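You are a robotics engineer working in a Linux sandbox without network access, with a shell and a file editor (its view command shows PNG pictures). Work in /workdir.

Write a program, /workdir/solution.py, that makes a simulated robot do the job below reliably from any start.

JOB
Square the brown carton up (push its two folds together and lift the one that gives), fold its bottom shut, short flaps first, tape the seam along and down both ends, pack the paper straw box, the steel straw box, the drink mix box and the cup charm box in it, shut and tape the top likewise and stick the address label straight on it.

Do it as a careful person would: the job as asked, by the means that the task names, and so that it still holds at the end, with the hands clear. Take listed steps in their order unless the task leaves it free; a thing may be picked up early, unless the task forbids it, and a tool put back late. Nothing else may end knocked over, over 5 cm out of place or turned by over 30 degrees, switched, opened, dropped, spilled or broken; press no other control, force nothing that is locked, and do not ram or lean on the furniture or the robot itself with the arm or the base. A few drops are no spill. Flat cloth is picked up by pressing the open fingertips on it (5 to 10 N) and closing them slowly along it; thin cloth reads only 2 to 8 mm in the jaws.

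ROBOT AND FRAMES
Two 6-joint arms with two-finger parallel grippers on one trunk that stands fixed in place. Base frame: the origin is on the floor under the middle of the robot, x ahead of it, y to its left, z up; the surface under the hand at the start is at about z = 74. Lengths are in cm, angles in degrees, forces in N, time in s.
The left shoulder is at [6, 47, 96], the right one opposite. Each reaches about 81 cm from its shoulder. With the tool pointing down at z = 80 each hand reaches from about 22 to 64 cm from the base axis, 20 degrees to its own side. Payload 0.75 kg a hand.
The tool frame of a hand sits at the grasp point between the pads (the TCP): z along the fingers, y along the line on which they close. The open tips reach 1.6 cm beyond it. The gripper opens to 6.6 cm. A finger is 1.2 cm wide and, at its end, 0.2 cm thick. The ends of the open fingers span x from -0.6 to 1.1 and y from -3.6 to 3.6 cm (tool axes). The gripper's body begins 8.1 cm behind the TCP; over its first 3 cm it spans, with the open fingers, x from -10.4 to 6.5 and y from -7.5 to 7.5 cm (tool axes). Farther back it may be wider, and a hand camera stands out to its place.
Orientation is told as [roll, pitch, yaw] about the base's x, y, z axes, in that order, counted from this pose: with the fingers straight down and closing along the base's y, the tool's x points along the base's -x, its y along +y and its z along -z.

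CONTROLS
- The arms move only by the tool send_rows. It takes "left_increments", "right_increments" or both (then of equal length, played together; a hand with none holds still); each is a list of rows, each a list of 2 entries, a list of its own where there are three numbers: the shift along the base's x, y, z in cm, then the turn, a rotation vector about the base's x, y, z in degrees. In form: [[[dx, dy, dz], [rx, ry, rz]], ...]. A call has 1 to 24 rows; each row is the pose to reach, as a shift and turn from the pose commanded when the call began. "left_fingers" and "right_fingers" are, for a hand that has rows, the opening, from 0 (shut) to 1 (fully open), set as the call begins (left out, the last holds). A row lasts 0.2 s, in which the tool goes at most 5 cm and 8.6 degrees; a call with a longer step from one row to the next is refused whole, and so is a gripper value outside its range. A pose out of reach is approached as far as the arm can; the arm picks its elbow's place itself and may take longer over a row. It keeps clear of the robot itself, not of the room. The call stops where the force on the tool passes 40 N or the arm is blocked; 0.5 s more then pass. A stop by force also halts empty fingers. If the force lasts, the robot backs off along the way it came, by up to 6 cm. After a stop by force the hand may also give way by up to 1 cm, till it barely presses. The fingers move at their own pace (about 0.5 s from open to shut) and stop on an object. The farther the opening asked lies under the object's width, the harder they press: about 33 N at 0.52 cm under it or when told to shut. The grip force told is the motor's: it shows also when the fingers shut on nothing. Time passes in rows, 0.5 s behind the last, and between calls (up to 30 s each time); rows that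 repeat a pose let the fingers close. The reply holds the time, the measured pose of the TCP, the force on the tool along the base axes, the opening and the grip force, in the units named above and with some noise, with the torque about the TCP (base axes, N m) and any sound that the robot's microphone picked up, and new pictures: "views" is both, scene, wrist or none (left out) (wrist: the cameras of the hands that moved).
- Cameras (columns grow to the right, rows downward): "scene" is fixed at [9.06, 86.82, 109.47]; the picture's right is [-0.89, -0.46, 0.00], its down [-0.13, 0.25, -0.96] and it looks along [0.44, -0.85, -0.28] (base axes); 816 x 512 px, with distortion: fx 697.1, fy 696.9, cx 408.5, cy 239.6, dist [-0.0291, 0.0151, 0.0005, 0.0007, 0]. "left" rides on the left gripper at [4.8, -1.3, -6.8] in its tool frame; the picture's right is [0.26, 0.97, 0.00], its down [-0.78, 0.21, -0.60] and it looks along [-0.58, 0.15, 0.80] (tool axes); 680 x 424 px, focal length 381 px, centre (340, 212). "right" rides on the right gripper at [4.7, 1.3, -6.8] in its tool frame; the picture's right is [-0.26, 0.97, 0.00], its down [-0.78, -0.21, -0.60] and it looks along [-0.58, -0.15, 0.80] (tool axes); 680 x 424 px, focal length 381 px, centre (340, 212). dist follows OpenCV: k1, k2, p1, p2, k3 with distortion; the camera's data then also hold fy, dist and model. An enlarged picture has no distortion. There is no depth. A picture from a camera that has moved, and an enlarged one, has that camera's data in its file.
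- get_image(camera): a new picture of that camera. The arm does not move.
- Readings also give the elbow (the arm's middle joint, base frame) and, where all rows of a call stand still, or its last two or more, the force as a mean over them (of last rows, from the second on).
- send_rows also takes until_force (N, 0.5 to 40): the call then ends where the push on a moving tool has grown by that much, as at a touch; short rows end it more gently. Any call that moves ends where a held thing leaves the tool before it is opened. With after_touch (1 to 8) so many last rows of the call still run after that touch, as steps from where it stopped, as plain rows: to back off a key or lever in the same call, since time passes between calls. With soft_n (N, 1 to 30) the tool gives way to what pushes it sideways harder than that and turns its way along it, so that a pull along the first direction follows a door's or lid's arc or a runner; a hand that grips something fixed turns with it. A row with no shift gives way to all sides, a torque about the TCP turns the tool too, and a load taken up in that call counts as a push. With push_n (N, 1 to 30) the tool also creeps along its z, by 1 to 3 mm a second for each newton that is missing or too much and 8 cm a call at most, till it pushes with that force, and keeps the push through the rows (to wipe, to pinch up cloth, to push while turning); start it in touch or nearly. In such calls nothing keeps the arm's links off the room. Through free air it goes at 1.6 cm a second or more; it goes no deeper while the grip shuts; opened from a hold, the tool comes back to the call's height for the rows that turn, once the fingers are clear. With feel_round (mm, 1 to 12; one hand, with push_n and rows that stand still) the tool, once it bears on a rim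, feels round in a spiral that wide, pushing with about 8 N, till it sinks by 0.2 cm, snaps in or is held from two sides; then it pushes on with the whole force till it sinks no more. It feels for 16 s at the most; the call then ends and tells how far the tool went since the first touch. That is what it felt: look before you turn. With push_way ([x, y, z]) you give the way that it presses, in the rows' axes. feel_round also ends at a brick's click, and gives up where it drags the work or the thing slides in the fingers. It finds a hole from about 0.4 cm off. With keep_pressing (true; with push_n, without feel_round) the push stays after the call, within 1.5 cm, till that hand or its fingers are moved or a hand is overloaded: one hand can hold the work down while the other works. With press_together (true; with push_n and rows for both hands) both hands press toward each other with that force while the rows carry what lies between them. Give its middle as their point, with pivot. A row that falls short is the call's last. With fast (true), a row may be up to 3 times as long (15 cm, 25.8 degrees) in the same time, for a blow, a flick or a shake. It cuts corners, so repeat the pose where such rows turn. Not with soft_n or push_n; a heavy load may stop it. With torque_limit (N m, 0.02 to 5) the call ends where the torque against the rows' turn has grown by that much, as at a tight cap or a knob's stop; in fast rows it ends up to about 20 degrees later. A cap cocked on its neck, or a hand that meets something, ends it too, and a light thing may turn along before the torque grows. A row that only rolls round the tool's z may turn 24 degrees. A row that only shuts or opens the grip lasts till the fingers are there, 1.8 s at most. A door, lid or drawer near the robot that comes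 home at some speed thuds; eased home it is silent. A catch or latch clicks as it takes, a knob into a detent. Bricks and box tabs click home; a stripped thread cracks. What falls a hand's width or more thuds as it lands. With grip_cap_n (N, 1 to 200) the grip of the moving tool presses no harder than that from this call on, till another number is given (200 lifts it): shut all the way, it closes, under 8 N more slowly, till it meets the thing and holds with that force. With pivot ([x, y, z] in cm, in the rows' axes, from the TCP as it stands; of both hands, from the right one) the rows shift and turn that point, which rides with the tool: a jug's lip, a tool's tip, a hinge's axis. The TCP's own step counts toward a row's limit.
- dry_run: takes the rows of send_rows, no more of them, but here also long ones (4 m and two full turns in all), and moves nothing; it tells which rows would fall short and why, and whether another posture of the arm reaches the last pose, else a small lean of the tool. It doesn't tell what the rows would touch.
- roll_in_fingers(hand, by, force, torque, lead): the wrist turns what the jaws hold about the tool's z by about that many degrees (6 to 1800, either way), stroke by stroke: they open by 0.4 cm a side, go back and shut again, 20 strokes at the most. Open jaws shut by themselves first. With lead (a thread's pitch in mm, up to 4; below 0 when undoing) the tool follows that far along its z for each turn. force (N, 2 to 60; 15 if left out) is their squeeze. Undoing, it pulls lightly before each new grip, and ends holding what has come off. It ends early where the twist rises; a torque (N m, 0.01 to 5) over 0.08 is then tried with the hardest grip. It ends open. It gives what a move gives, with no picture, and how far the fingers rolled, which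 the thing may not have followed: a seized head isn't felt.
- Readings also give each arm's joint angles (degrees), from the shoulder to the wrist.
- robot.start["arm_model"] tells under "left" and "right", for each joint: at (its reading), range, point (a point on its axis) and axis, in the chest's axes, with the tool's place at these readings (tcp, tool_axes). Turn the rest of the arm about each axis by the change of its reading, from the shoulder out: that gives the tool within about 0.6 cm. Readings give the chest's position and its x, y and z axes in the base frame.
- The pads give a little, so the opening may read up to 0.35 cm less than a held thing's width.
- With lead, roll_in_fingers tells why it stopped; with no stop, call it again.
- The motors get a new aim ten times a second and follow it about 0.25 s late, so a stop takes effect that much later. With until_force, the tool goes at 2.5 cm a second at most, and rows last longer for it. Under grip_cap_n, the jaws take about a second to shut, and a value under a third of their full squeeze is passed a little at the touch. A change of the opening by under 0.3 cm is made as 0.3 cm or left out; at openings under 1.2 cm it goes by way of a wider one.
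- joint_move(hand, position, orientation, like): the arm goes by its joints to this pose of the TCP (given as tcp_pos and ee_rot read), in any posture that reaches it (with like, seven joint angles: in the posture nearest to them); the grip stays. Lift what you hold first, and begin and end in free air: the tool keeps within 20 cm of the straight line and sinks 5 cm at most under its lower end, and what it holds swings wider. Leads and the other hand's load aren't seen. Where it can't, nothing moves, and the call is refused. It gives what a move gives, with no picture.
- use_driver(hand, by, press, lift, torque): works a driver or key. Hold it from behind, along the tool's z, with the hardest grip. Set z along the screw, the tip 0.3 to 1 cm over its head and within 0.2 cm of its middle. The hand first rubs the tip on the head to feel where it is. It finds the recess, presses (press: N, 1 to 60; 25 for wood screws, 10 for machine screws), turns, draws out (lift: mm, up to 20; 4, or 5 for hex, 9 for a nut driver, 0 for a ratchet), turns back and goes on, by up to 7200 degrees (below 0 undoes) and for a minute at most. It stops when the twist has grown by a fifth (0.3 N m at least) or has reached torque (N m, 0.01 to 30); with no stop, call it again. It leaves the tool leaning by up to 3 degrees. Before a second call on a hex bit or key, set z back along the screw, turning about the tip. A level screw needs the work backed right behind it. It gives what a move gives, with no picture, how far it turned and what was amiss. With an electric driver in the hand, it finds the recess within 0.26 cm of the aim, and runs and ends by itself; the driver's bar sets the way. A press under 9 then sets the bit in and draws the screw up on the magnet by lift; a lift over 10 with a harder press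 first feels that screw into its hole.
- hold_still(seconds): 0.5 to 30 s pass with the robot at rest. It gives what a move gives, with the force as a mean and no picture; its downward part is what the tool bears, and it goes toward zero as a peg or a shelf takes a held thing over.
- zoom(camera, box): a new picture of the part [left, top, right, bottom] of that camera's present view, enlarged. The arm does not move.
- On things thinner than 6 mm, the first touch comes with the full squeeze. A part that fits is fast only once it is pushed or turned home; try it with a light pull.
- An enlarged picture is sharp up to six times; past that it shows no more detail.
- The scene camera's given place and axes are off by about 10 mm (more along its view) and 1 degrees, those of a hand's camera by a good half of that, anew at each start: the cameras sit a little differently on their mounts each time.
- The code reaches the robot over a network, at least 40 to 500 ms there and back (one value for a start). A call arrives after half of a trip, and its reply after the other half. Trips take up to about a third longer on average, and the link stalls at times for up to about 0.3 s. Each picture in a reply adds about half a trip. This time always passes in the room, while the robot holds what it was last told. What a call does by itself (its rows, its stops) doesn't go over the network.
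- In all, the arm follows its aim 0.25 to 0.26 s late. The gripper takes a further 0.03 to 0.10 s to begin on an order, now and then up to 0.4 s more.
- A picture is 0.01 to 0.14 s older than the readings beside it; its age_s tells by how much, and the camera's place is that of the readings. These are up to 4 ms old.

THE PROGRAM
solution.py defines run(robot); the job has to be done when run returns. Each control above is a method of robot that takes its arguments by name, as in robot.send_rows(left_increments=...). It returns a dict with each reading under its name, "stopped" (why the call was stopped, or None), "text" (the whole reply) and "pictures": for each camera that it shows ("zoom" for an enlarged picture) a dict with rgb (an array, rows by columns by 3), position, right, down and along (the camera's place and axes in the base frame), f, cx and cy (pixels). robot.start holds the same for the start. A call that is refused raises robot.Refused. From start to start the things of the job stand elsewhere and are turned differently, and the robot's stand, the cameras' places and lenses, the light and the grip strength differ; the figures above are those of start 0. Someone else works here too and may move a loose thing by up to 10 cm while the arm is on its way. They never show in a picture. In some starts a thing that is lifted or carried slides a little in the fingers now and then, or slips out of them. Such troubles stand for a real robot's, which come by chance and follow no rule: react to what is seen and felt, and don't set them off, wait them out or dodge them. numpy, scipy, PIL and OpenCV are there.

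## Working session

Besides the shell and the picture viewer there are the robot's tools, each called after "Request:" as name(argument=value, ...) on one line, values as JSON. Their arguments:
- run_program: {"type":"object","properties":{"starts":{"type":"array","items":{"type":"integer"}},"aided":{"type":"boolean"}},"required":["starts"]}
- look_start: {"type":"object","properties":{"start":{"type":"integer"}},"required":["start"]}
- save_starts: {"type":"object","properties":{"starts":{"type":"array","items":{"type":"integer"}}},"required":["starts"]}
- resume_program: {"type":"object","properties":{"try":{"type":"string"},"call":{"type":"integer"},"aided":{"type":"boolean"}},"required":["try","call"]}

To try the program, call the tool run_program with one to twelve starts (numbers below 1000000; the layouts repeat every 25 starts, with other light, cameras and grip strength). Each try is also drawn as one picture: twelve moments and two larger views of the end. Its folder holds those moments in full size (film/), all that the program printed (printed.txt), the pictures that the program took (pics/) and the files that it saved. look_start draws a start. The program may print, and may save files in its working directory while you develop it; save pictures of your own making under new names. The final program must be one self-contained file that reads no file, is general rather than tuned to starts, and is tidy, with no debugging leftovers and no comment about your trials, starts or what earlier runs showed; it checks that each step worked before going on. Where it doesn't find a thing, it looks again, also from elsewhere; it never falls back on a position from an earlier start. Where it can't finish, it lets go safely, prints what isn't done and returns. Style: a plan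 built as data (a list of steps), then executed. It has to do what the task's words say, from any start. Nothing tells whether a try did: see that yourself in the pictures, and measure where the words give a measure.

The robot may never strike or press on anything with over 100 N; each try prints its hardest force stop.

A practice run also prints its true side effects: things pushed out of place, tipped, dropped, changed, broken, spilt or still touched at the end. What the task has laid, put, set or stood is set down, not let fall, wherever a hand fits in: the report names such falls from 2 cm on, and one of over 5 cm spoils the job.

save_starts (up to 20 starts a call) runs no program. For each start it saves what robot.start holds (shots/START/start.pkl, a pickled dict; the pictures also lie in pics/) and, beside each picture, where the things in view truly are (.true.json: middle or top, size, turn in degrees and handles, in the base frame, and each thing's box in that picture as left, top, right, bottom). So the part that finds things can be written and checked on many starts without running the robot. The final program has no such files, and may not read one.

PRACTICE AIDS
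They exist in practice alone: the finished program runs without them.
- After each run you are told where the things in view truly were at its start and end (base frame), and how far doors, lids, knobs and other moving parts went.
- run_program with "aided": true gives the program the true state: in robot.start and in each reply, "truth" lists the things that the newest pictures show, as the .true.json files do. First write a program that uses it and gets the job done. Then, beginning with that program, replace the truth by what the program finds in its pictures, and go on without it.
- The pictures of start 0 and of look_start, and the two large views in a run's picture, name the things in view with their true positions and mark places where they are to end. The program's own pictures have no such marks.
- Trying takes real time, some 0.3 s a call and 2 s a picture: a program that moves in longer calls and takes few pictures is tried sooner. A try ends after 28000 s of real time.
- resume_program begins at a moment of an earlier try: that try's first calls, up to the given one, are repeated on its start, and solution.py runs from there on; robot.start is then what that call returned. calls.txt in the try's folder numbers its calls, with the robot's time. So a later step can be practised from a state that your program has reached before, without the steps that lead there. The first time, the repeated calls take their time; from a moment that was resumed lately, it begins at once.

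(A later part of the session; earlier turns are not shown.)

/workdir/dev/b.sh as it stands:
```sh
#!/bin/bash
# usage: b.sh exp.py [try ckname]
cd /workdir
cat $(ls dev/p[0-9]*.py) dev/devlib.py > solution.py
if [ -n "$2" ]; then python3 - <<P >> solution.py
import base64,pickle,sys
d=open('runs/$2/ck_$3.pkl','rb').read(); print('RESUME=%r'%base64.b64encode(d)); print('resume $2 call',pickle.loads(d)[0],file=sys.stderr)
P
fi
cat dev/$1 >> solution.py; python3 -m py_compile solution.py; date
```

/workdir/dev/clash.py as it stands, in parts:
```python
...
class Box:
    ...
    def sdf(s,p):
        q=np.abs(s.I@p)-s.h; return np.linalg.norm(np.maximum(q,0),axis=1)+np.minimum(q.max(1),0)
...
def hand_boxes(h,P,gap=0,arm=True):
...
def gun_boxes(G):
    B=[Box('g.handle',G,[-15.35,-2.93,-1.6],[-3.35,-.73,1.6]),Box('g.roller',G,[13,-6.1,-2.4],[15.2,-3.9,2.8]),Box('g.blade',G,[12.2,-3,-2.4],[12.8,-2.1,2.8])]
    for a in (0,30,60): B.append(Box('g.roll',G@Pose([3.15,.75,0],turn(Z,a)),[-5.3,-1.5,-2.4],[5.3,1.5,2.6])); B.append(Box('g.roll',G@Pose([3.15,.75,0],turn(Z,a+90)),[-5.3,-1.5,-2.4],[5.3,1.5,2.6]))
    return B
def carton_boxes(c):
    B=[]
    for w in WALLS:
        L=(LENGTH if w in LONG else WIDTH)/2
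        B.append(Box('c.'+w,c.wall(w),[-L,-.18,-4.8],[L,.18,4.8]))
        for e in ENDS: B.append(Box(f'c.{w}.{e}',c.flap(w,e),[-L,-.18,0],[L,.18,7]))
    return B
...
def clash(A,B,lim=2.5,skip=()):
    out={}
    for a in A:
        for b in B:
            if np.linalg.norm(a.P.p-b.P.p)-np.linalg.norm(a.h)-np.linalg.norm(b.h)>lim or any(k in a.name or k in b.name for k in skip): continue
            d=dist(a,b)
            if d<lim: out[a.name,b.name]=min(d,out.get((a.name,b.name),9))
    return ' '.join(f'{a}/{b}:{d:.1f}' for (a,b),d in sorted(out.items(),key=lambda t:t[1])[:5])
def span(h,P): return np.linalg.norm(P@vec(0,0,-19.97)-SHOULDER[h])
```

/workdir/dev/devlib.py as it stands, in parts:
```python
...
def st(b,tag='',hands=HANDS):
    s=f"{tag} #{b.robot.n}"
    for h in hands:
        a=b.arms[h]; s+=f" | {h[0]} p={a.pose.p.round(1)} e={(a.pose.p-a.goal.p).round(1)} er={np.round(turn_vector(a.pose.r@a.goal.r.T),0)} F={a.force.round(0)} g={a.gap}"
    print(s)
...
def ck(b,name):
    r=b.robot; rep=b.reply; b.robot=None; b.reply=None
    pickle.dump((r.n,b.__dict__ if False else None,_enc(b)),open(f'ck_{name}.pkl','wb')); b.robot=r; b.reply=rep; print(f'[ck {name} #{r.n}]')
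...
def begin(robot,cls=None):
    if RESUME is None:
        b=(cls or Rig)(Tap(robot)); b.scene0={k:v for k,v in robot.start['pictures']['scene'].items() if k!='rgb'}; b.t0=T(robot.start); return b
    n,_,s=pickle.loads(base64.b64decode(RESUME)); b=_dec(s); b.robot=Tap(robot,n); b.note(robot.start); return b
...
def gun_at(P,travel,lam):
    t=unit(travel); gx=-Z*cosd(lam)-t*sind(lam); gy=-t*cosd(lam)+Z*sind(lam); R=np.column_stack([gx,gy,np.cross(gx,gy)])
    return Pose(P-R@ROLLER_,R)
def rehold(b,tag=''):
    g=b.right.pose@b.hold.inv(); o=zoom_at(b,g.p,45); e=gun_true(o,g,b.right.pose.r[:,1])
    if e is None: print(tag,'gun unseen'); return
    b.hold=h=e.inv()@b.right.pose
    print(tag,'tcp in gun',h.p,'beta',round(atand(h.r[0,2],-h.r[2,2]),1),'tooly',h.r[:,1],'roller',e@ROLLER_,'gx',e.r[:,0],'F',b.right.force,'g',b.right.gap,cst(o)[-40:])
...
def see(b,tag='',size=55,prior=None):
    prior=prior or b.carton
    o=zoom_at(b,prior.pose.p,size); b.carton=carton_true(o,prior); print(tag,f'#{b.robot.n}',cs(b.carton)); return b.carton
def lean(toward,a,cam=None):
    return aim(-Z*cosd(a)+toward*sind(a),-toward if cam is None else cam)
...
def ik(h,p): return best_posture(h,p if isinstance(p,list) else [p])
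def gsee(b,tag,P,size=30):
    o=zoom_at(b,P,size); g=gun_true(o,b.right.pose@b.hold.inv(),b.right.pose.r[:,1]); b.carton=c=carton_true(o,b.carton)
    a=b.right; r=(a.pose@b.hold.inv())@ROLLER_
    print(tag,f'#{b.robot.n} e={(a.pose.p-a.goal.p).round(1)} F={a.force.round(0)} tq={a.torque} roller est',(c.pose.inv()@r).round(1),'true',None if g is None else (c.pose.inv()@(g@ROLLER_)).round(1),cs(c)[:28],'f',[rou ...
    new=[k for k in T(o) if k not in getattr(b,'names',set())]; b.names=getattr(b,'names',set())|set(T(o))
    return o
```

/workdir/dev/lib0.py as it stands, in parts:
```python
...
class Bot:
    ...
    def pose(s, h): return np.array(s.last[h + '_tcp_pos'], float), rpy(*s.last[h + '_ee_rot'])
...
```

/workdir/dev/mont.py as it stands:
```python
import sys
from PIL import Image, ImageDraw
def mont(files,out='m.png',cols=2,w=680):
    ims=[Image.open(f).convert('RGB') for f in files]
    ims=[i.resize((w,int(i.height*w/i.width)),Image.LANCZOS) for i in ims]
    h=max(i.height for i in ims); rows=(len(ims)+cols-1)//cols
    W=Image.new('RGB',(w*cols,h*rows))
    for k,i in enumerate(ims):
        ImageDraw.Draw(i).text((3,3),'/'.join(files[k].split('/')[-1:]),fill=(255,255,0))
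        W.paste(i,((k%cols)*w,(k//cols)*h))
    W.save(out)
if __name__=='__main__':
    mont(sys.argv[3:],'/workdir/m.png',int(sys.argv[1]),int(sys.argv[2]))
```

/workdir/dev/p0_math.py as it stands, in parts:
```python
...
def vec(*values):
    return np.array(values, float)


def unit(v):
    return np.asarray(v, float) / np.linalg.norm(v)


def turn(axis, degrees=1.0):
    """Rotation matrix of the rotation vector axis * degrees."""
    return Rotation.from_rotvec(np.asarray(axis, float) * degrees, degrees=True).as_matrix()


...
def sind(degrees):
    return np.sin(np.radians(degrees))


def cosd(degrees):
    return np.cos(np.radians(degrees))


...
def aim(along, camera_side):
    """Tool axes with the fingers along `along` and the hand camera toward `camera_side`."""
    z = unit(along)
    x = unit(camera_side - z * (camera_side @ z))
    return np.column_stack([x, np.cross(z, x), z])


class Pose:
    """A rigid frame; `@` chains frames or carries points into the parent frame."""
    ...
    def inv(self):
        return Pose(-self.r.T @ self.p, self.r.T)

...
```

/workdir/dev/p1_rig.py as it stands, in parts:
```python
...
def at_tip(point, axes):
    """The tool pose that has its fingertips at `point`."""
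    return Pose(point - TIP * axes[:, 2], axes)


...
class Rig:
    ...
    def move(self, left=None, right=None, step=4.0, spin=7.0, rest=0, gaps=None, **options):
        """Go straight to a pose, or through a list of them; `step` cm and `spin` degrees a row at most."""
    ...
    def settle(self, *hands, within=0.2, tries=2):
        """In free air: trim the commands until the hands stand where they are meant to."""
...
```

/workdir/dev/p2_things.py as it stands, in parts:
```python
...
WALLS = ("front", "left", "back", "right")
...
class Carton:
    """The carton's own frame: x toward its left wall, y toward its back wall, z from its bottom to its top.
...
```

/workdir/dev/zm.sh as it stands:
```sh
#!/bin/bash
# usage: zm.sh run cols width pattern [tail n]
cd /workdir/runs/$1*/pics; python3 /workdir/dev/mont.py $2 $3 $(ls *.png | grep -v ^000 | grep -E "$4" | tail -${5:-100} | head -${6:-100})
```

Request:
resume_program(try="042_start0", call=129, aided=true)

```text
start 0: the program ran to its end; ended at 245 s after 10 calls; force stops 0; side effects: parcel gun is still touched; picture: runs/043_start0/film.png
truly, at the start (base frame, cm): brown carton middle [49.2, 4.8, 74.2], turned -95.0 degrees; paper straw box middle [52.5, 44.5, 76.0], turned -4.0 degrees; brown carton inside top [45.0, 5.1, 81.3], turned -95.0 degrees; steel straw box middle [52.0, 37.3, 75.6], turned -4.0 degrees; drink mix box middle [56.7, 29.6, 76.2], turned -4.0 degrees; cup charm box middle [46.3, 30.3, 75.9], turned -4.0 degrees; address label middle [59.3, -26.8, 81.5], turned -80.0 degrees; brown carton back bottom flap middle [39.7, -8.4, 75.1], turned to 0.0 degrees (shut 90.0, open 0.0); brown carton right bottom flap middle [39.8, -12.0, 74.4], turned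 to -0.0 degrees (shut 90.0, open 0.0); brown carton front bottom flap middle [40.8, 5.5, 74.2], turned to 0.0 degrees (shut 90.0, open 0.0); brown carton left bottom flap middle [41.5, 9.0, 74.8], turned to 0.0 degrees (shut 90.0, open 0.0); white goods tray middle [52.0, 37.2, 74.6], turned -94.0 degrees; brown carton back wall middle [48.0, -9.1, 75.1], turned to 178.0 degrees (shut 90.0, open 0.0); brown carton left wall middle [49.5, 8.3, 74.8], turned to 2.0 degrees (shut 90.0, open 0.0); brown carton back top flap middle [56.4, -9.9, 75.1], turned to 0.0 degrees (shut 90.0, open 0.0); brown carton front top flap middle [57.5, 4.1, 74.2], turned to 0.0 degrees (shut 90.0, open 0.0)
truly, at the end (base frame, cm): brown carton middle [32.5, -4.0, 85.9], turned -88.0 degrees; paper straw box middle [52.5, 44.5, 76.0], turned -4.0 degrees; brown carton inside top [39.6, -3.7, 90.1], turned -88.0 degrees; steel straw box middle [52.0, 37.3, 75.6], turned -4.0 degrees; drink mix box middle [56.7, 29.6, 76.2], turned -4.0 degrees; cup charm box middle [46.3, 30.3, 75.9], turned -4.0 degrees; address label middle [59.3, -26.8, 81.5], turned -80.0 degrees; red tape gun middle [37.2, -12.1, 100.9], turned -103.0 degrees; brown carton right bottom flap middle [40.1, -11.1, 90.3], turned to 90.0 degrees (shut 90.0, open 0.0); brown carton left wall middle [39.3, 6.6, 85.9], turned to 87.3 degrees (shut 90.0, open 0.0); brown carton front bottom flap middle [36.0, -3.9, 90.7], turned to 90.4 degrees (shut 90.0, open 0.0); brown carton left bottom flap middle [39.2, 3.1, 90.3], turned to 90.0 degrees (shut 90.0, open 0.0); brown carton back bottom flap middle [43.3, -4.2, 90.7], turned to 90.1 degrees (shut 90.0, open 0.0); brown carton right wall middle [40.1, -14.7, 85.9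], turned to 87.3 degrees (shut 90.0, open 0.0); brown carton left top flap middle [39.3, 6.6, 77.9], turned to 0.0 degrees (shut 90.0, open 0.0); brown carton back wall middle [46.8, -4.1, 85.9], turned to 92.7 degrees (shut 90.0, open 0.0)
truly, parts that move: brown carton back bottom flap turns from 90 (shut) to 0 (open) degrees: 0 at the start, 0 to 90.3 on the way, 90.1 at the end; brown carton right bottom flap turns from 90 (shut) to 0 (open) degrees: -0 at the start, -0 to 90 on the way, 90 at the end; brown carton front bottom flap turns from 90 (shut) to 0 (open) degrees: 0 at the start, 0 to 90.4 on the way, 90.4 at the end; brown carton left bottom flap turns from 90 (shut) to 0 (open) degrees: 0 at the start, 0 to 90 on the way, 90 at the end; brown carton back wall turns from 90 (shut) to 0 (open) degrees: 178 at the start, 92.7 to 178 on the way, 92.7 at the end; brown carton left wall turns from 90 (shut) to 0 (open) degrees: 2 at the start, 2 to 87.3 on the way, 87.3 at the end; brown carton back top flap turns from 90 (shut) to 0 (open) degrees: 0 at the start, 0 to 1.9 on the way, 1.9 at the end; brown carton front top flap turns from 90 (shut) to 0 (open) degrees: 0 at the start, 0 to 0.7 on the way, 0.7 at the end
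   >> #130 heard: rip
up #132 e=[-0.3  0.1  0.1] F=[ 1.  2. -9.] tq=[-0.33 -0.13 -0.12] roller est [-11.5  -0.2  -7.1] true [-11.3  -0.3  -7. ] p=[39.7 -4.  85.9] ex=[-0.04 f [90, 90, 1, 2]
20 (array([33.  ,  0.02, 71.63,  7.98, 85.33, 32.71]), 25.0)
20 #134 e=[-0.2  0.2  0.1] F=[ -8.  -7. -13.] tq=[-0.13 -0.16  0.1 ] roller est [-11.3  -0.   -7. ] true [-11.2  -0.6  -6.6] p=[39.7 -4.  85.9] ex=[-0.04 f [90, 90, 1, 2]
10 (array([42.68, 11.17, 53.88, -3.09, 97.43, 39.2 ]), 25.0)
0 (array([ 50.35,  31.2 ,  20.7 , -13.42, 117.67,  39.06]), np.float64(4.701586679743706))
0 #137 e=[-0.4  0.4  0.4] F=[-4. -6. -8.] tq=[ 0.05 -0.04 -0.08] roller est [-10.8  -0.1  -7.3] true [-11.6  -0.7  -6.7] p=[39.7 -4.  85.9] ex=[-0.04 f [90, 90, 1, 2]
-10 (array([ 56.21,  40.29,  11.23, -23.19, 125.6 ,  36.81]), np.float64(-4.772729456960343))
   >> #138 heard: snap
cut #139 e=[-1.8 -2.1 -4.4] F=[4. 6. 2.] tq=[-0.43  0.04  0.06] roller est [-15.4  -2.8  -3. ] true [-16.4  -3.1  -2.7] p=[39.7 -4.  85.9] ex=[-0.04 f [90, 90, 1, 2]
```

```bash
cd /workdir; dev/zm.sh 043 3 500 "zoom|left" 6
```

```text
(no output)
```

View /workdir/m.png

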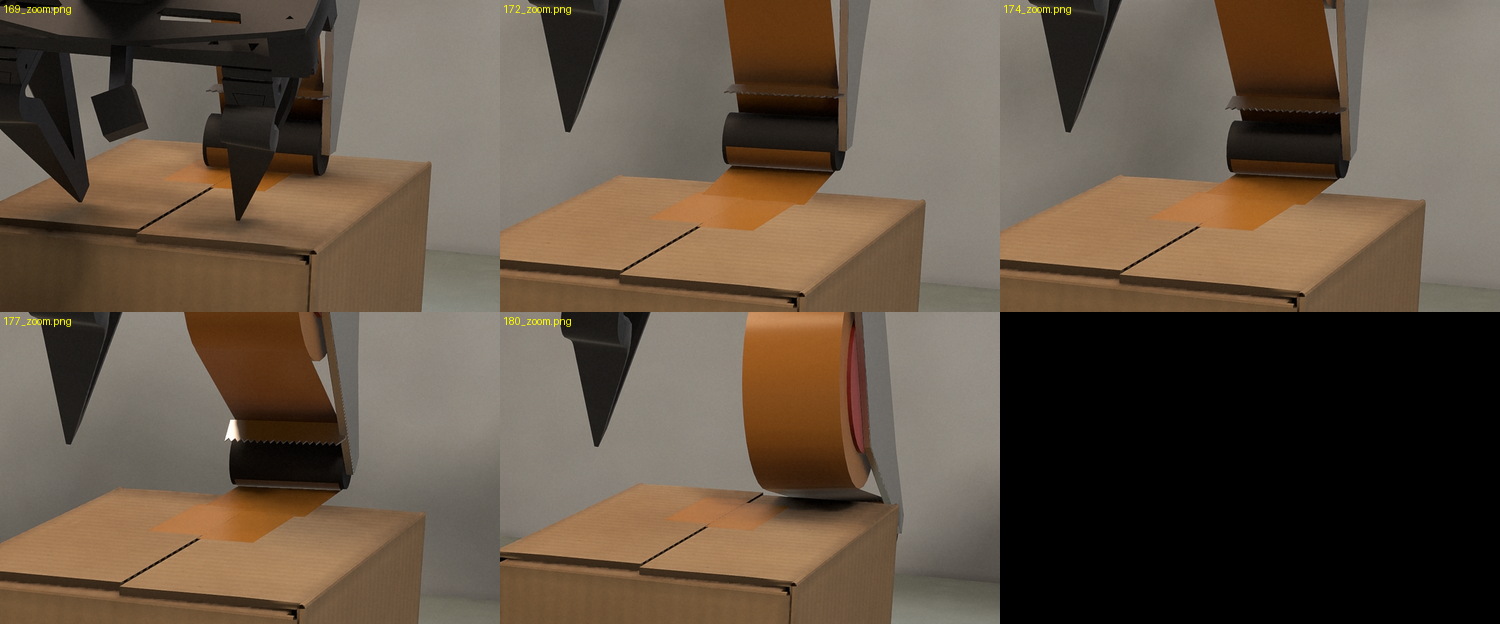

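```bash
cd /workdir
cat > dev/e20.py <<'E'
def run(robot):
    b=begin(robot); c=b.carton; ex,ey,_=c.pose.r.T
    def G(x,z,lam,y=0): return gun_at(c.pose@vec(x,y,-z),-ex,lam)@b.hold
    W=10.86+1.25; TOP=4.98+1.25
    b.move(right=G(-7,TOP+1.5,30,-.4),step=.5,rest=1)
    for k in range(4,14):
        b.move(right=G(-7-.5*k,TOP+.86*k,40,-.4),step=.5,rest=1); print(k)
        if 'snap' in b.reply['text']: break
    b.move(right=G(-25,TOP+8,50),step=3)
    b.move(left=b.left.pose+vec(0,0,1),step=1); b.move(left=b.left.goal+vec(0,0,4),step=1,rest=1); c=see(b,'off',45)
    push=lambda y,up=0: at_tip(vec(39.5,y,84+up),lean(-Y,42))
    y0=c.pose.p[1]+10.86
    b.move(left=[push(y0+4,12),push(y0+2)],rest=1); b.settle('left')
    b.move(left=push(-16+10.86),step=1,rest=1); c=see(b,'pushed',45); ex,ey,_=c.pose.r.T
    d=unit(-ex+ey)
    holder=lambda z: at_tip(c.pose@vec(7,-5.6,-4.98-z),lean(d,38))
    print(ik('left',holder(0)),ik('right',G(W,1,10)))
    b.move(left=[push(-16+14),push(-16+14,12),holder(4)],rest=1,gaps=dict(left=1.5)); b.settle('left')
    b.move(left=holder(-3),step=1,rest=1); st(b,'held',['left']); c=see(b,'held',45); ex,ey,_=c.pose.r.T
    b.move(right=[G(-5,TOP+4,40),G(W+2,TOP+3,22),G(W+2,1,12)],step=2,spin=4,rest=1); b.settle('right'); rehold(b,'near')
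    b.move(right=G(W+1,1,10),rest=1); b.settle('right'); gsee(b,'near',c.pose@vec(8,0,-5),30)
    ck(b,'wall')
    for p in (1,2,3,4):
        b.move(right=G(W-p,1,10),step=.5,rest=1); gsee(b,p,c.pose@vec(8,0,-5),30)
E
dev/b.sh e20.py 042_start0 tacked
```

```text
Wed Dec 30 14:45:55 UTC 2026resume 042_start0 call 129
```

Request:
resume_program(try="042_start0", call=129, aided=true)

```text
start 0: the program ran to its end; ended at 281 s after 36 calls; force stops 0; side effects: parcel front bottom is still touched; parcel gun is still touched; picture: runs/044_start0/film.png
truly, at the start (base frame, cm): brown carton middle [49.2, 4.8, 74.2], turned -95.0 degrees; paper straw box middle [52.5, 44.5, 76.0], turned -4.0 degrees; brown carton inside top [45.0, 5.1, 81.3], turned -95.0 degrees; steel straw box middle [52.0, 37.3, 75.6], turned -4.0 degrees; drink mix box middle [56.7, 29.6, 76.2], turned -4.0 degrees; cup charm box middle [46.3, 30.3, 75.9], turned -4.0 degrees; address label middle [59.3, -26.8, 81.5], turned -80.0 degrees; brown carton back bottom flap middle [39.7, -8.4, 75.1], turned to 0.0 degrees (shut 90.0, open 0.0); brown carton right bottom flap middle [39.8, -12.0, 74.4], turned to -0.0 degrees (shut 90.0, open 0.0); brown carton front bottom flap middle [40.8, 5.5, 74.2], turned to 0.0 degrees (shut 90.0, open 0.0); brown carton left bottom flap middle [41.5, 9.0, 74.8], turned to 0.0 degrees (shut 90.0, open 0.0); white goods tray middle [52.0, 37.2, 74.6], turned -94.0 degrees; brown carton back wall middle [48.0, -9.1, 75.1], turned to 178.0 degrees (shut 90.0, open 0.0); brown carton left wall middle [49.5, 8.3, 74.8], turned to 2.0 degrees (shut 90.0, open 0.0); brown carton back top flap middle [56.4, -9.9, 75.1], turned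 to 0.0 degrees (shut 90.0, open 0.0); brown carton front top flap middle [57.5, 4.1, 74.2], turned to 0.0 degrees (shut 90.0, open 0.0)
truly, at the end (base frame, cm): brown carton middle [32.7, -17.2, 85.9], turned -90.0 degrees; paper straw box middle [52.5, 44.5, 76.0], turned -4.0 degrees; brown carton inside top [39.9, -17.2, 90.1], turned -90.0 degrees; steel straw box middle [52.0, 37.3, 75.6], turned -4.0 degrees; drink mix box middle [56.7, 29.6, 76.2], turned -4.0 degrees; cup charm box middle [46.3, 30.3, 75.9], turned -4.0 degrees; address label middle [59.3, -26.8, 81.5], turned -80.0 degrees; brown carton left bottom flap middle [39.8, -10.4, 90.3], turned to 90.0 degrees (shut 90.0, open 0.0); brown carton left wall middle [40.0, -6.9, 85.9], turned to 87.3 degrees (shut 90.0, open 0.0); brown carton front bottom flap middle [36.3, -17.2, 90.7], turned to 90.3 degrees (shut 90.0, open 0.0); red tape gun middle [44.1, -4.4, 102.1], turned 36.0 degrees; brown carton back bottom flap middle [43.5, -17.9, 90.7], turned to 89.9 degrees (shut 90.0, open 0.0); brown carton left top flap middle [40.0, -6.9, 77.9], turned to 0.0 degrees (shut 90.0, open 0.0); brown carton back wall middle [47.1, -17.9, 85.9], turned to 92.7 degrees (shut 90.0, open 0.0); brown carton front top flap middle [32.9, -17.2, 77.5], turned to 2.2 degrees (shut 90.0, open 0.0); brown carton right bottom flap middle [40.0, -24.7, 90.3], turned to 90.0 degrees (shut 90.0, open 0.0)
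truly, parts that move: brown carton back bottom flap turns from 90 (shut) to 0 (open) degrees: 0 at the start, 0 to 90.1 on the way, 89.9 at the end; brown carton right bottom flap turns from 90 (shut) to 0 (open) degrees: -0 at the start, -0 to 90 on the way, 90 at the end; brown carton front bottom flap turns from 90 (shut) to 0 (open) degrees: 0 at the start, 0 to 90.4 on the way, 90.3 at the end; brown carton left bottom flap turns from 90 (shut) to 0 (open) degrees: 0 at the start, 0 to 90 on the way, 90 at the end; brown carton back wall turns from 90 (shut) to 0 (open) degrees: 178 at the start, 92.6 to 178 on the way, 92.7 at the end; brown carton left wall turns from 90 (shut) to 0 (open) degrees: 2 at the start, 2 to 87.4 on the way, 87.3 at the end; brown carton back top flap turns from 90 (shut) to 0 (open) degrees: 0 at the start, -1 to 1.9 on the way, 0.2 at the end; brown carton front top flap turns from 90 (shut) to 0 (open) degrees: 0 at the start, -2.3 to 3.5 on the way, 2.2 at the end
4
5
6
7
   >> #135 heard: snap
8
off #139 p=[40.2 -5.6 85.9] ex=[-0.04  1.   -0.  ] ez=[-0. -0. -1.] open=87 bot(f,l,b,r)=[90, 90, 90, 90] top=[1, 0, 2, -1] err=0.1
pushed #143 p=[ 40.1 -16.1  85.9] ex=[-0.03  1.    0.  ] ez=[-0.  0. -1.] open=87 bot(f,l,b,r)=[90, 90, 90, 90] top=[1, 0, 1, -1] err=0.1
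(array([ 68.42,  35.17,  72.76, -24.3 ,  39.37,  39.49]), 25.0) (array([53.82, 28.43, 39.11, -6.6 , 95.87, 50.34]), np.float64(23.110889385987676))
   >> #144 left hand out of reach, approached as far as the arm can: row 9 (row 9: joint 4, 6 at its end (1 is at the shoulder); short by 1.3 cm and 6.0 degrees)
   >> #145 left hand out of reach, approached as far as the arm can: row 1 (row 1: joint 4, 6 at its end (1 is at the shoulder); short by 1.5 cm and 4.0 degrees)
held #147 | l p=[35.8 -7.  92.9] e=[2.2 1.6 3.8] er=[ -5.  -2. -19.] F=[-1.  5. 21.] g=1.48
held #148 p=[ 40.8 -17.1  85.9] ex=[-0.03  1.    0.  ] ez=[ 0.  0. -1.] open=87 bot(f,l,b,r)=[90, 90, 90, 90] top=[-2, 0, 1, -1] err=0.1
near tcp in gun [-11.3   -1.8   -0.01] beta 89.9 tooly [ 0.01  1.   -0.03] roller [46.83 -3.65 87.44] gx [ 0.26  0.2  -0.94] F [8.4 4.2 3. ] g 2.17  C=[33.6, -17.0, 85.9] yaw=-88.0 tilt=90
   >> #155 right hand out of reach, approached as far as the arm can: row 1 (row 1: the arm is stretched; short by 3.1 cm and 3.0 degrees)
near #157 e=[-0.8 -1.  -4.5] F=[13. 11. -0.] tq=[-0.62  0.18 -0.16] roller est [11.7 -1.2  3.5] true [11.7  7.8  1.8] p=[ 39.9 -17.5  85.9] ex=[ 0 f [90, 90, 2, 1]
[ck wall #157]
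1 #159 e=[-0.7  0.5 -3.7] F=[11. 11. -0.] tq=[-0.17  0.   -0.19] roller est [11.6 -0.9  2.7] true [11.7  8.   0.9] p=[ 39.9 -17.6  85.9] ex=[ 0 f [90, 90, 2, 1]
2 #161 e=[-0.6  1.1 -3.4] F=[14. 16.  2.] tq=[-0.1   0.16 -0.09] roller est [11.3 -1.   2.4] true [11.6  7.6  0.8] p=[ 39.9 -17.6  85.9] ex=[ 0 f [90, 90, 2, 1]
3 #163 e=[-0.6  1.7 -3. ] F=[-1.  3. -9.] tq=[ 0.28 -0.03 -0.11] roller est [11. -1.  2.] true [11.7  7.3  0.5] p=[ 39.9 -17.6  85.9] ex=[ 0 f [90, 90, 2, 1]
4 #165 e=[ 0.3  1.5 -0.7] F=[18. 18.  8.] tq=[-0.32  0.36 -0.1 ] roller est [11.3  1.6 -0.4] true [11.7  9.4 -2.3] p=[ 39.9 -17.6  85.9] ex=[ 0 f [90, 90, 2, 1]
```

```bash
cd /workdir; dev/zm.sh 044 3 500 "zoom|left" 9
```

```text
(no output)
```

View /workdir/m.png

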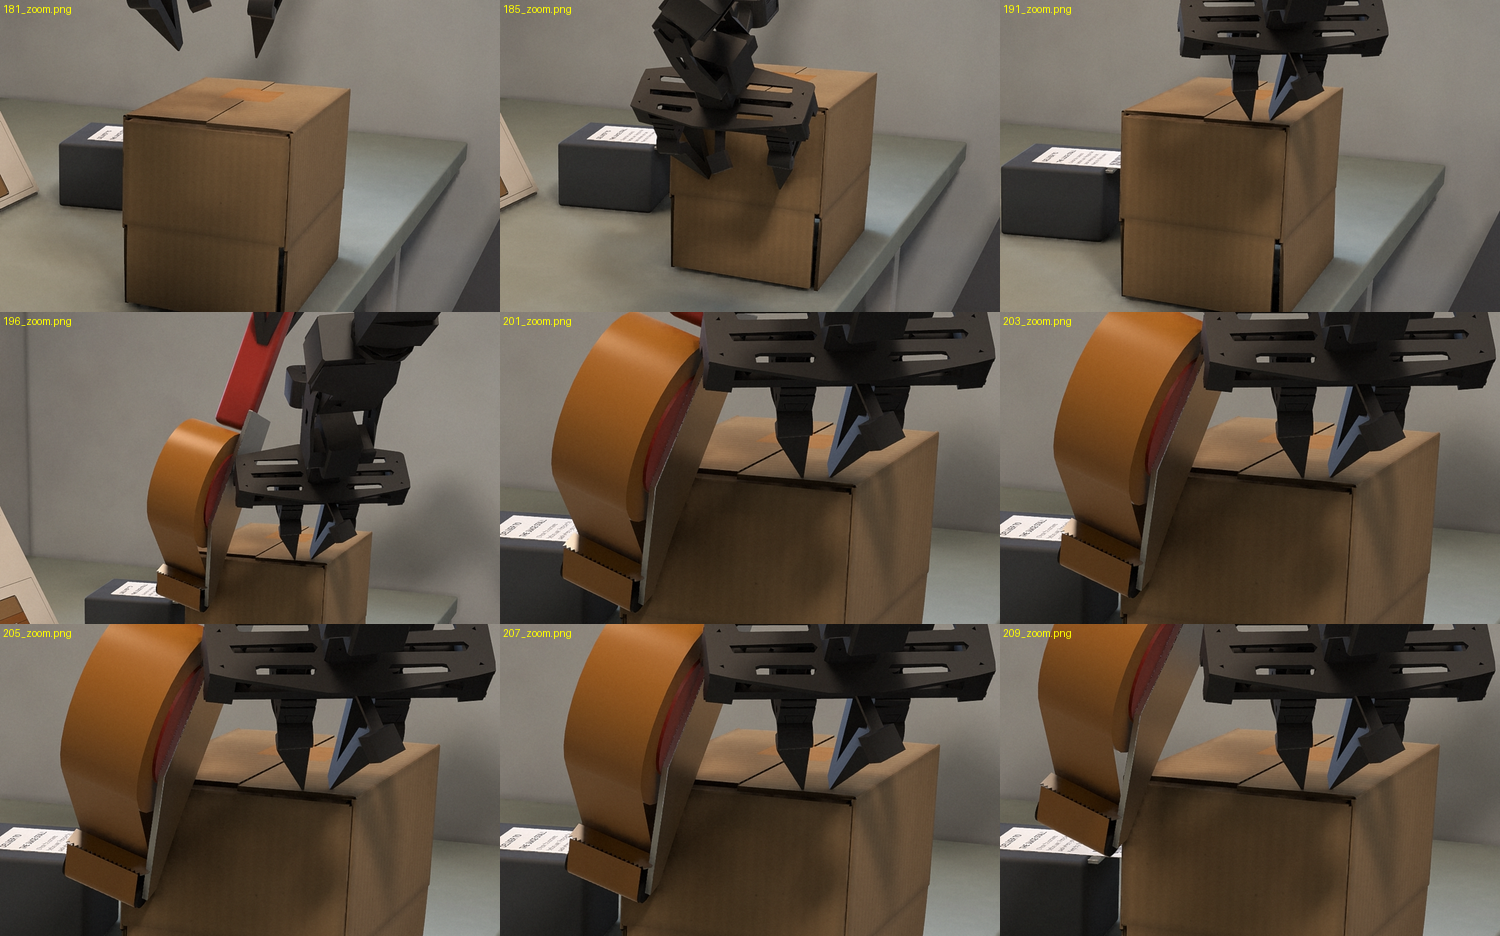

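```bash
cd /workdir; cat dev/clash.py dev/k3.py; cat dev/e15.py dev/e13.py dev/e9.py dev/e6.py
```

```text
import glob
for f in sorted(glob.glob('/workdir/dev/p[0-2]*.py'))+['/workdir/dev/devlib.py']: exec(open(f).read())
np.set_printoptions(precision=1, suppress=True, linewidth=200)
_g=np.array([[a,b,c] for a in np.linspace(-1,1,7) for b in np.linspace(-1,1,7) for c in np.linspace(-1,1,7) if sum(abs(v)==1 for v in (a,b,c))>=2])
class Box:
    def __init__(s,name,pose,lo,hi):
        lo,hi=np.array(lo,float),np.array(hi,float); s.name=name; s.P=pose@Pose((lo+hi)/2); s.h=np.abs(hi-lo)/2; s.pts=s.P@(_g*s.h); s.I=s.P.inv()
    def sdf(s,p):
        q=np.abs(s.I@p)-s.h; return np.linalg.norm(np.maximum(q,0),axis=1)+np.minimum(q.max(1),0)
def dist(a,b): return min(a.sdf(b.pts).min(),b.sdf(a.pts).min())
def seg(name,a,b,r):
    z=unit(b-a); R=aim(z,Z if abs(z[2])<.9 else X); return Box(name,Pose(a,R),[-r,-r,0],[r,r,np.linalg.norm(b-a)])
def hand_boxes(h,P,gap=0,arm=True):
    n=h[0]+'.'; B=[]; sy=-1 if h=='left' else 1
    for s in (1,-1):
        for z0,z1,x0,x1,t in ((1.6,.6,-.6,.7,.45),(.6,-.9,-1.4,1.1,.9),(-.9,-2.6,-2.4,1.6,1.5),(-2.6,-8.1,-3.6,2.2,2.3)):
            B.append(Box(n+('tip' if z0>1 else 'finger'),P,[x0,s*gap/2,z1],[x1,s*(gap/2+t),z0]))
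    B+=[Box(n+'cam',P,[3.8,sy*1.3-1,-8.2],[6.2,sy*1.3+1,-6.2]),Box(n+'rail',P,[-3,-7.5,-11],[3,7.5,-8.1]),Box(n+'d405',P,[-10.8,-2.2,-14.5],[-6.3,2.2,-10]),
        Box(n+'palm',P,[-3.6,-3.6,-17],[3.6,3.6,-11])]
    if arm:
        q=ik(h,P)[0]*MIRROR[h]; el=SHOULDER[h]+turn(Z,q[0])@turn(Y,q[1])@UPPER_ARM; w=P@vec(0,0,-19.97)
        B+=[Box(n+'wrist',P,[-4,-4,-24],[4,4,-17]),seg(n+'fore',el,w,3.8),seg(n+'upper',SHOULDER[h],el,4)]
    return B
def gun_boxes(G):
    B=[Box('g.handle',G,[-15.35,-2.93,-1.6],[-3.35,-.73,1.6]),Box('g.roller',G,[13,-6.1,-2.4],[15.2,-3.9,2.8]),Box('g.blade',G,[12.2,-3,-2.4],[12.8,-2.1,2.8])]
    for a in (0,30,60): B.append(Box('g.roll',G@Pose([3.15,.75,0],turn(Z,a)),[-5.3,-1.5,-2.4],[5.3,1.5,2.6])); B.append(Box('g.roll',G@Pose([3.15,.75,0],turn(Z,a+90)),[-5.3,-1.5,-2.4],[5.3,1.5,2.6]))
    return B
def carton_boxes(c):
    B=[]
    for w in WALLS:
        L=(LENGTH if w in LONG else WIDTH)/2
        B.append(Box('c.'+w,c.wall(w),[-L,-.18,-4.8],[L,.18,4.8]))
        for e in ENDS: B.append(Box(f'c.{w}.{e}',c.flap(w,e),[-L,-.18,0],[L,.18,7]))
    return B
TABLEBOX=[Box('table',Pose(),[20,-80,60],[90,80,74])]
def clash(A,B,lim=2.5,skip=()):
    out={}
    for a in A:
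        for b in B:
            if np.linalg.norm(a.P.p-b.P.p)-np.linalg.norm(a.h)-np.linalg.norm(b.h)>lim or any(k in a.name or k in b.name for k in skip): continue
            d=dist(a,b)
            if d<lim: out[a.name,b.name]=min(d,out.get((a.name,b.name),9))
    return ' '.join(f'{a}/{b}:{d:.1f}' for (a,b),d in sorted(out.items(),key=lambda t:t[1])[:5])
def span(h,P): return np.linalg.norm(P@vec(0,0,-19.97)-SHOULDER[h])
exec(open('dev/clash.py').read())
H=Pose([-11,-1.8,-1.4],turn(Y,-112)@aim(-Z,-X))
for cx,cy in ((40,-5.7),(40,-9),(42,-10)):
  c=Carton(Pose([cx,cy,85.9],np.column_stack([Y,X,-Z]))); ex,ey,_=c.pose.r.T
  for w in WALLS: c.flaps[w,'bottom']=90
  def holder(head,z,ln,y):
        d=-ex*sind(head)+ey*cosd(head)
        return at_tip(c.pose@vec(y,0,-4.98-z),lean(d,ln))
  def G(x,z,lam,y=0): return gun_at(c.pose@vec(x,y,-z),-ex,lam)
  W=10.86+1.25; TOP=4.98+1.25
  print('---',cx,cy)
  for a in ((90,0,35,0),(35,0,42,-6),(45,0,42,-6),(25,0,42,-6)):
    L=holder(*a); print('L',a,*ik('left',L),'span %.0f'%span('left',L),L@vec(0,0,-20),clash(hand_boxes('left',L,6.6),carton_boxes(c),skip=['tip','finger']))
  L=hand_boxes('left',holder(35,0,42,-6),6.6)
  for a in ((W,1,5),(W,1,12),(W,1,20),(W,TOP,20),(8,TOP,20),(4,TOP,20),(4,TOP,10),(0,TOP,10)):
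    g=G(*a); R=g@H; print('G',np.round(a,0),*ik('right',R),'span %.0f'%span('right',R),clash(hand_boxes('right',R,2.2)+gun_boxes(g),L,4),'|',clash(gun_boxes(g),carton_boxes(c),1,skip=['roller']))
def run(robot):
    b=begin(robot); c=b.carton; ex,ey,_=c.pose.r.T
    def pinch(h,a,back=0,r=4.6):
        s=1 if h=='left' else -1
        F=c.flap('front' if s>0 else 'back','bottom',a); out=F.r[:,2]
        along=unit(-s*ex-.25*out)
        return Pose(F.p+out*r+s*ex*9.8-along*back,aim(along,-out))
    mid=c.pose@vec(0,2.3,-4.62)
    wedge=lambda D: at_tip(mid-D*Z,aim(-Z,-ey))
    for h in HANDS: print(ik(h,[pinch(h,a) for a in (0,40,80)]))
    b.swing(left=[pinch('left',0,6),pinch('left',40),pinch('left',80)],right=wedge(-9),gaps=dict(left=3.5,right=6.6)); b.settle(*HANDS)
    b.move(left=pinch('left',0),step=2,rest=1); b.grip(left=0)
    b.move(right=wedge(1.5),step=1.5,rest=1)
    b.move(left=[pinch('left',a) for a in range(5,51,5)],rest=1)
    b.move(right=wedge(-9),step=2)
    b.move(left=[pinch('left',a) for a in range(55,76,5)],rest=1); see(b,'75',45)
    b.swing(right=[pinch('right',0,8)+4*Z,pinch('right',40),pinch('right',80)],gaps=dict(right=3.5)); b.move(right=pinch('right',0,5),rest=1); b.settle('right')
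    b.move(right=pinch('right',0),step=2,rest=1); b.grip(right=0); st(b,'pinch')
    b.move(right=[pinch('right',a) for a in range(5,79,5)],rest=12); st(b,'75'); see(b,'75',45)
    b.move(**{h:[pinch(h,a) for a in range(70,44,-5)] for h in HANDS}); b.grip(left=3,right=3)
    b.move(**{h:pinch(h,45,6) for h in HANDS},step=2); b.move(left=b.left.goal+vec(0,5,10),right=b.right.goal+vec(0,-5,10)); c=see(b,'rest',45)
    ck(b,'long')
    take_gun(b)
    ck(b,'gun')
    def holder(head,z,ln=50,y=-5):
        return at_tip(c.pose@vec(y,0,-4.98-z),lean(-ex*sind(head)+ey*cosd(head),ln))
    b.swing(left=[holder(90,8),holder(35,0)],gaps=dict(left=6.6)); b.settle('left')
    b.move(left=holder(90,-.3),step=1.5,rest=1); st(b,'held',['left']); see(b,'held',45)
    b.move(left=[holder(hd,-.5) for hd in (70,50,35)],rest=1); st(b,'turned',['left']); c=see(b,'turned',45)
    ck(b,'held')
    for lam in (0,10,20): print(ik('right',gun_at(c.pose@vec(10.86+1.25,0,-.5),-ex,lam)@b.hold))
def run(robot):
    b=begin(robot); c=b.carton; ey=c.pose.r[:,1]
    def push(w,a,r=5):
        F=c.flap(w,'bottom',a); inward=c.wall(w).r[:,1]
        return at_tip(F@vec(0,-.3,r)+1.3*ey,lean(inward,np.interp(a,[0,90,130],[38,32,22]),-ey))
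    both=lambda aa,**k:{h:[push(h,a,**k) for a in aa] for h in HANDS}
    b.move(left=b.left.goal+6*Z)
    b.swing(left=push('left',-30)+vec(0,2,6),right=push('right',-30)+vec(0,-2,6),gaps=dict(left=0,right=0))
    b.move(**both([-20]),rest=1); b.settle(*HANDS)
    for lo,top in ((0,100),(110,130),(140,150)):
        b.move(**both(range(lo,top+1,10)),step=1.5,rest=2); st(b,top); see(b,f'at {top}',45)
    b.note(b.robot.hold_still(seconds=5)); see(b,'held',45)
    b.move(**both(range(150,59,-10)),step=2)
    b.move(left=b.left.goal+vec(0,4,8),right=b.right.goal+vec(0,-4,8)); c=see(b,'rest',45)
    ck(b,'short')
    ex=c.pose.r[:,0]
    def pushl(h,a,r=5):
        w='front' if h=='left' else 'back'; s=1 if h=='left' else -1
        F=c.flap(w,'bottom',a); inward=c.wall(w).r[:,1]
        tw=unit(-s*ex+inward*(.3 if h=='left' else 0))
        return at_tip(F@vec(0,-.7+.4*sind(a),r),lean(tw,45))
    bl=lambda aa:{h:[pushl(h,a) for a in aa] for h in HANDS}
    for h in HANDS: print(h,[inverse(h,pushl(h,a)).round() for a in (-30,90)])
    b.swing(left=pushl('left',-35)+7*Z,right=pushl('right',-35)+7*Z,gaps=dict(left=0,right=0))
    b.move(**bl([-30]),rest=1); b.settle(*HANDS); st(b,'pre'); see(b,'pre')
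    for lo,top in ((-10,30),(40,70),(80,100)):
        b.move(**bl(range(lo,top+1,10)),step=1.5,rest=1); st(b,top); see(b,f'at {top}',45)
    b.note(b.robot.hold_still(seconds=5))
    b.move(**bl(range(100,19,-10)),step=2); b.move(left=b.left.goal+vec(0,8,8),right=b.right.goal+vec(0,-8,8)); see(b,'rest',45)
    ck(b,'long')
def run(robot):
    b=begin(robot); c=b.carton
    Fb=c.flap('back','bottom'); ex=c.pose.r[:,0]; out=Fb.r[:,2]
    goal=Pose([39,-6,TABLE+11.8],np.column_stack([Y,X,-Z]))
    along=-out*cosd(45)-ex*sind(45)
    g=Pose(Fb.p+out*6+ex*1,aim(along,-out)); hold=c.pose.inv()@g
    b.swing(left=g-along*7+8*Z,right=at_tip(vec(38,-28,100),lean(Y,30)),gaps=dict(left=4.5)); b.move(left=g-along*6,rest=1); b.settle('left'); st(b,'pre'); print(b.left.read_joints)
    b.move(left=g,step=2,rest=1,views='wrist'); b.grip(left=0); st(b,'pinch'); see(b,'pinch')
    a=c.pose+8*Z; end=goal+2.5*Z
    way=sweep('left',hold,a,end,b.left.joints)
    for w in way[::3]: print(inverse('left',w).round(),cs(c.moved(w@hold.inv()))[:70])
    b.move(left=[a@hold]+way,step=2,spin=8); st(b,'rolled'); print(b.left.read_joints); see(b,'rolled',prior=c.moved(end))
    b.move(left=(goal-.5*Z)@hold,step=1,rest=1); st(b,'down'); see(b,'down')
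    b.grip(left=4); b.move(left=b.left.goal@Pose([0,0,-6])); c=see(b,'free')
    ck(b,'stand')
    def push(h,w,a,r=5):
        F=c.flap(w,'bottom',a); inward=c.wall(w).r[:,1]
        return at_tip(F@vec(0,-.9,r),lean(inward,40))
    b.swing(left=push('left','left',0)+vec(0,4,6),right=push('right','right',0)+vec(0,-4,6),gaps=dict(left=3,right=3))
    b.move(left=push('left','left',-15),right=push('right','right',-15))
    for lo,top in ((0,90),(30,115),(50,140)):
        b.move(right=[push('right','right',a) for a in range(lo,top+1,5)],step=1.5,rest=2); st(b,top,['right']); see(b,f'at {top}',45)
        b.move(right=[push('right','right',a) for a in range(top,top-71,-10)],step=2,rest=2); see(b,'back',45)
def lean(toward,a,cam=None):
    return aim(-Z*cosd(a)+toward*sind(a),-toward if cam is None else cam)
def run(robot):
    b=begin(robot)
    c=b.t0['brown carton']; F=level([*c['centre'][:2],TABLE],c['yaw']+90); v,u,_=F.r.T
    b.carton=carton_true(robot.start,Carton(Pose(F@vec(0,-7,.7),np.column_stack([u,Z,v])),2)); print(cs(b.carton))
    def L(y,z,a): return at_tip(vec(0,y,z),lean(-Y,a))
    def R(y,z,a=22): return at_tip(vec(0,y,z),lean(Y,a))
    def arc(a,r=11.5): return R(-10.5-r*cosd(a),12.5*sind(a)-.3)
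    b.swing(left=F@L(13,10,8),right=F@R(-26.5,12),gaps=dict(left=5.3,right=5.3))
    b.move(left=F@L(13,2,8),right=F@R(-26.5,2),rest=1); st(b,'pre'); b.settle(*HANDS); st(b,'settled')
    b.move(left=F@L(13,-.5,8),right=F@R(-26.5,-.3),step=1.5); st(b,'down')
    b.move(left=F@L(8,-.5,8),right=[F@arc(0)],step=1); st(b,'squeeze')
    b.move(right=[F@arc(a) for a in (10,20,35,45)],step=1.5); st(b,'lift'); see(b,'45')
    G=level([43,-3,TABLE],0)
    b.move(left=G@L(9,.5,42),right=G@arc(50),step=1.5,spin=4); st(b,'shift'); see(b,'shift')
    b.move(right=[G@arc(a) for a in (60,70)],step=1.5,rest=1); st(b,'70'); see(b,'70')
    b.move(left=G@L(13,4,42),right=G@arc(25,16),step=1.5); b.move(left=G@L(13,18,20)); c=see(b,'rest')
    ck(b,'rest')
    W=c.wall('front'); G=level([*W.p[:2],TABLE],W.yaw-90)
    pin=lambda x,z: G@at_tip(vec(x,1,z),lean(unit(vec(1,-.7,0)),45))
    b.move(left=[pin(-14,14),pin(-13,2.5)],gaps=dict(left=3),rest=1); b.settle('left')
    b.move(left=[pin(-9.8,2),pin(-9.8,-.6)],step=1.5,rest=1); st(b,'pin'); see(b,'pin')
    ck(b,'pin')
    def arc2(a): return G@R(-10.5-12*cosd(a)-.9*sind(a),12*sind(a)-.9*cosd(a),35)
    b.move(right=G@R(-26,6,35))
    for top in (90,110,125,140):
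        b.move(right=[arc2(a) for a in range(max(30,top-60),top+1,5)],step=1.5,rest=2); st(b,top); see(b,f'at {top}')
        b.move(right=[arc2(a) for a in range(top,top-61,-10)],step=2,rest=2); see(b,'back')
        ck(b,f'o{top}')
```

```bash
cd /workdir; cat > dev/k4.py <<'E'
exec(open('dev/clash.py').read())
H=Pose([-9.5,-1.8,-.5],turn(Y,-105)@aim(-Z,-X))
for cz in (85.9,79):
  c=Carton(Pose([40,-16,cz],np.column_stack([Y,X,-Z]))); ex,ey,_=c.pose.r.T
  for w in WALLS: c.flaps[w,'bottom']=90
  def G(x,z,lam,y=0): return gun_at(c.pose@vec(x,y,-z),-ex,lam)
  W=12.1; TOP=6.23
  path=[(W+2,1,12),(W-3,1,8),(W,TOP,15),(8,TOP,20),(4,TOP,25),(0,TOP,30),(-4,TOP,40)]
  GB=[]
  for a in path:
    g=G(*a); R=g@H; print(a,*ik('right',R),'span %.0f'%span('right',R)); GB+=hand_boxes('right',R,2.2)+gun_boxes(g)
  pts=np.vstack([b.pts for b in GB]); CB=np.vstack([b.pts for b in carton_boxes(c)])
  res=[]
  for head in (20,35,50,65):
    for ln in (30,40,50):
      for cam in range(0,360,30):
        d=-ex*sind(head)+ey*cosd(head); A=lean(d,ln); A=A@turn(Z,cam)
        L=at_tip(c.pose@vec(4,-5.5,-4.98),A); q,m=ik('left',L)
        if m<12 or abs(q[4])<25: continue
        B=hand_boxes('left',L,0)
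        cl=min(b.sdf(pts).min() for b in B if 'tip' not in b.name and b.name!='l.finger'); cf=min(b.sdf(pts).min() for b in B if b.name=='l.finger')
        cc=min((c.pose.inv()@b.pts)[:,2].max()*-1-4.98 if 0 else b.sdf(CB).min() for b in B if 'tip' not in b.name and b.name!='l.finger')
        res.append((cl,cf,cc,head,ln,cam,q,m,span('left',L),L@vec(0,0,-20)))
  res=[r for r in res if r[8]<58.5 and r[2]>1.5]
  for r in sorted(res,key=lambda r:-r[0])[:12]: print('cl %.1f fing %.1f cart %.1f head %d lean %d cam %d'%r[:6],r[6].round(),'m %.0f span %.0f'%r[7:9],r[9])
E
python3 dev/k4.py
```

```text
(14.1, 1, 12) [54.4 30.3 38.9 -5.4 92.4 54.9] 22.924625318378965 span 59
(9.1, 1, 8) [53.  25.2 46.9 -7.2 92.5 52.7] 25.0 span 58
(12.1, 6.23, 15) [51.3 25.8 36.4 -2.6 96.8 52.5] 20.40605893878866 span 59
(8, 6.23, 20) [44.2  9.  63.9  3.3 82.5 47.1] 25.0 span 54
(4, 6.23, 25) [35.1 -1.8 79.9 11.  75.1 38.2] 25.0 span 50
(0, 6.23, 30) [23.7 -9.3 91.1 20.8 72.2 25.9] 25.0 span 46
(-4, 6.23, 40) [  3.8 -14.6 103.6  39.   73.3   3.7] 25.0 span 42
cl 4.9 fing 2.7 cart 5.5 head 20 lean 50 cam 120 [ 76.  47.  58. -51.  55. -41.] m 23 span 56 [ 19.   -6.3 104.8]
cl 4.7 fing 3.0 cart 4.9 head 20 lean 50 cam 60 [ 76.  47.  58. -51.  55.  19.] m 23 span 56 [ 19.   -6.3 104.8]
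cl 4.7 fing 3.0 cart 7.4 head 20 lean 50 cam 240 [ 76.  47.  58. 129. -55.  19.] m 23 span 56 [ 19.   -6.3 104.8]
cl 4.3 fing 2.6 cart 6.0 head 20 lean 50 cam 30 [ 76.  47.  58. -51.  55.  49.] m 23 span 56 [ 19.   -6.3 104.8]
cl 4.3 fing 2.8 cart 7.0 head 20 lean 50 cam 210 [  76.   47.   58.  -51.   55. -131.] m 23 span 56 [ 19.   -6.3 104.8]
cl 4.3 fing 2.7 cart 4.9 head 20 lean 50 cam 90 [ 76.  47.  58. -51.  55. -11.] m 23 span 56 [ 19.   -6.3 104.8]
cl 4.3 fing 2.6 cart 7.2 head 20 lean 50 cam 270 [ 76.  47.  58. 129. -55. -11.] m 23 span 56 [ 19.   -6.3 104.8]
cl 4.2 fing 2.9 cart 6.8 head 20 lean 50 cam 150 [ 76.  47.  58. -51.  55. -71.] m 23 span 56 [ 19.   -6.3 104.8]
cl 4.0 fing 2.7 cart 6.8 head 20 lean 50 cam 180 [  76.   47.   58.  -51.   55. -101.] m 23 span 56 [ 19.   -6.3 104.8]
cl 4.0 fing 2.5 cart 6.8 head 20 lean 50 cam 300 [ 76.  47.  58. -51.  55. 139.] m 23 span 56 [ 19.   -6.3 104.8]
cl 4.0 fing 2.5 cart 6.6 head 20 lean 50 cam 0 [ 76.  47.  58. -51.  55.  79.] m 23 span 56 [ 19.   -6.3 104.8]
cl 3.7 fing 2.7 cart 6.8 head 20 lean 50 cam 330 [ 76.  47.  58. -51.  55. 109.] m 23 span 56 [ 19.   -6.3 104.8]
(14.1, 1, 12) [54.4 25.8 60.  -5.5 75.9 56.5] 25.0 span 55
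(9.1, 1, 8) [53.  22.  65.5 -7.4 77.3 54.7] 25.0 span 54
(12.1, 6.23, 15) [51.3 19.  61.3 -2.7 78.8 53.3] 25.0 span 55
(8, 6.23, 20) [44.2  6.4 80.8  3.5 68.2 46.3] 25.0 span 50
(4, 6.23, 25) [35.1 -3.  94.5 12.1 62.  35.3] 25.0 span 45
(0, 6.23, 30) [ 23.7  -9.7 104.7  23.   59.9  20.5] 25.0 span 42
(-4, 6.23, 40) [  3.8 -13.3 115.7  42.4  63.2  -5.6] 25.0 span 37
cl 4.9 fing 2.7 cart 5.5 head 20 lean 50 cam 120 [ 76.  52.  61. -56.  50. -32.] m 18 span 55 [19.  -6.3 97.9]
cl 4.7 fing 3.0 cart 7.4 head 20 lean 50 cam 240 [  76.   52.   61.  -56.   50. -152.] m 18 span 55 [19.  -6.3 97.9]
cl 4.7 fing 3.0 cart 4.9 head 20 lean 50 cam 60 [ 76.  52.  61. -56.  50.  28.] m 18 span 55 [19.  -6.3 97.9]
cl 4.3 fing 2.6 cart 6.0 head 20 lean 50 cam 30 [ 76.  52.  61. -56.  50.  58.] m 18 span 55 [19.  -6.3 97.9]
cl 4.3 fing 2.8 cart 7.0 head 20 lean 50 cam 210 [  76.   52.   61.  -56.   50. -122.] m 18 span 55 [19.  -6.3 97.9]
cl 4.3 fing 2.7 cart 4.9 head 20 lean 50 cam 90 [ 76.  52.  61. -56.  50.  -2.] m 18 span 55 [19.  -6.3 97.9]
cl 4.3 fing 2.6 cart 7.2 head 20 lean 50 cam 270 [ 76.  52.  61. 124. -50.  -2.] m 18 span 55 [19.  -6.3 97.9]
cl 4.2 fing 2.9 cart 6.8 head 20 lean 50 cam 150 [ 76.  52.  61. -56.  50. -62.] m 18 span 55 [19.  -6.3 97.9]
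cl 4.0 fing 2.7 cart 6.8 head 20 lean 50 cam 180 [ 76.  52.  61. -56.  50. -92.] m 18 span 55 [19.  -6.3 97.9]
cl 4.0 fing 2.5 cart 6.8 head 20 lean 50 cam 300 [ 76.  52.  61. -56.  50. 148.] m 18 span 55 [19.  -6.3 97.9]
cl 4.0 fing 2.5 cart 6.6 head 20 lean 50 cam 0 [ 76.  52.  61. -56.  50.  88.] m 18 span 55 [19.  -6.3 97.9]
cl 3.7 fing 2.7 cart 6.8 head 20 lean 50 cam 330 [ 76.  52.  61. -56.  50. 118.] m 18 span 55 [19.  -6.3 97.9]
```

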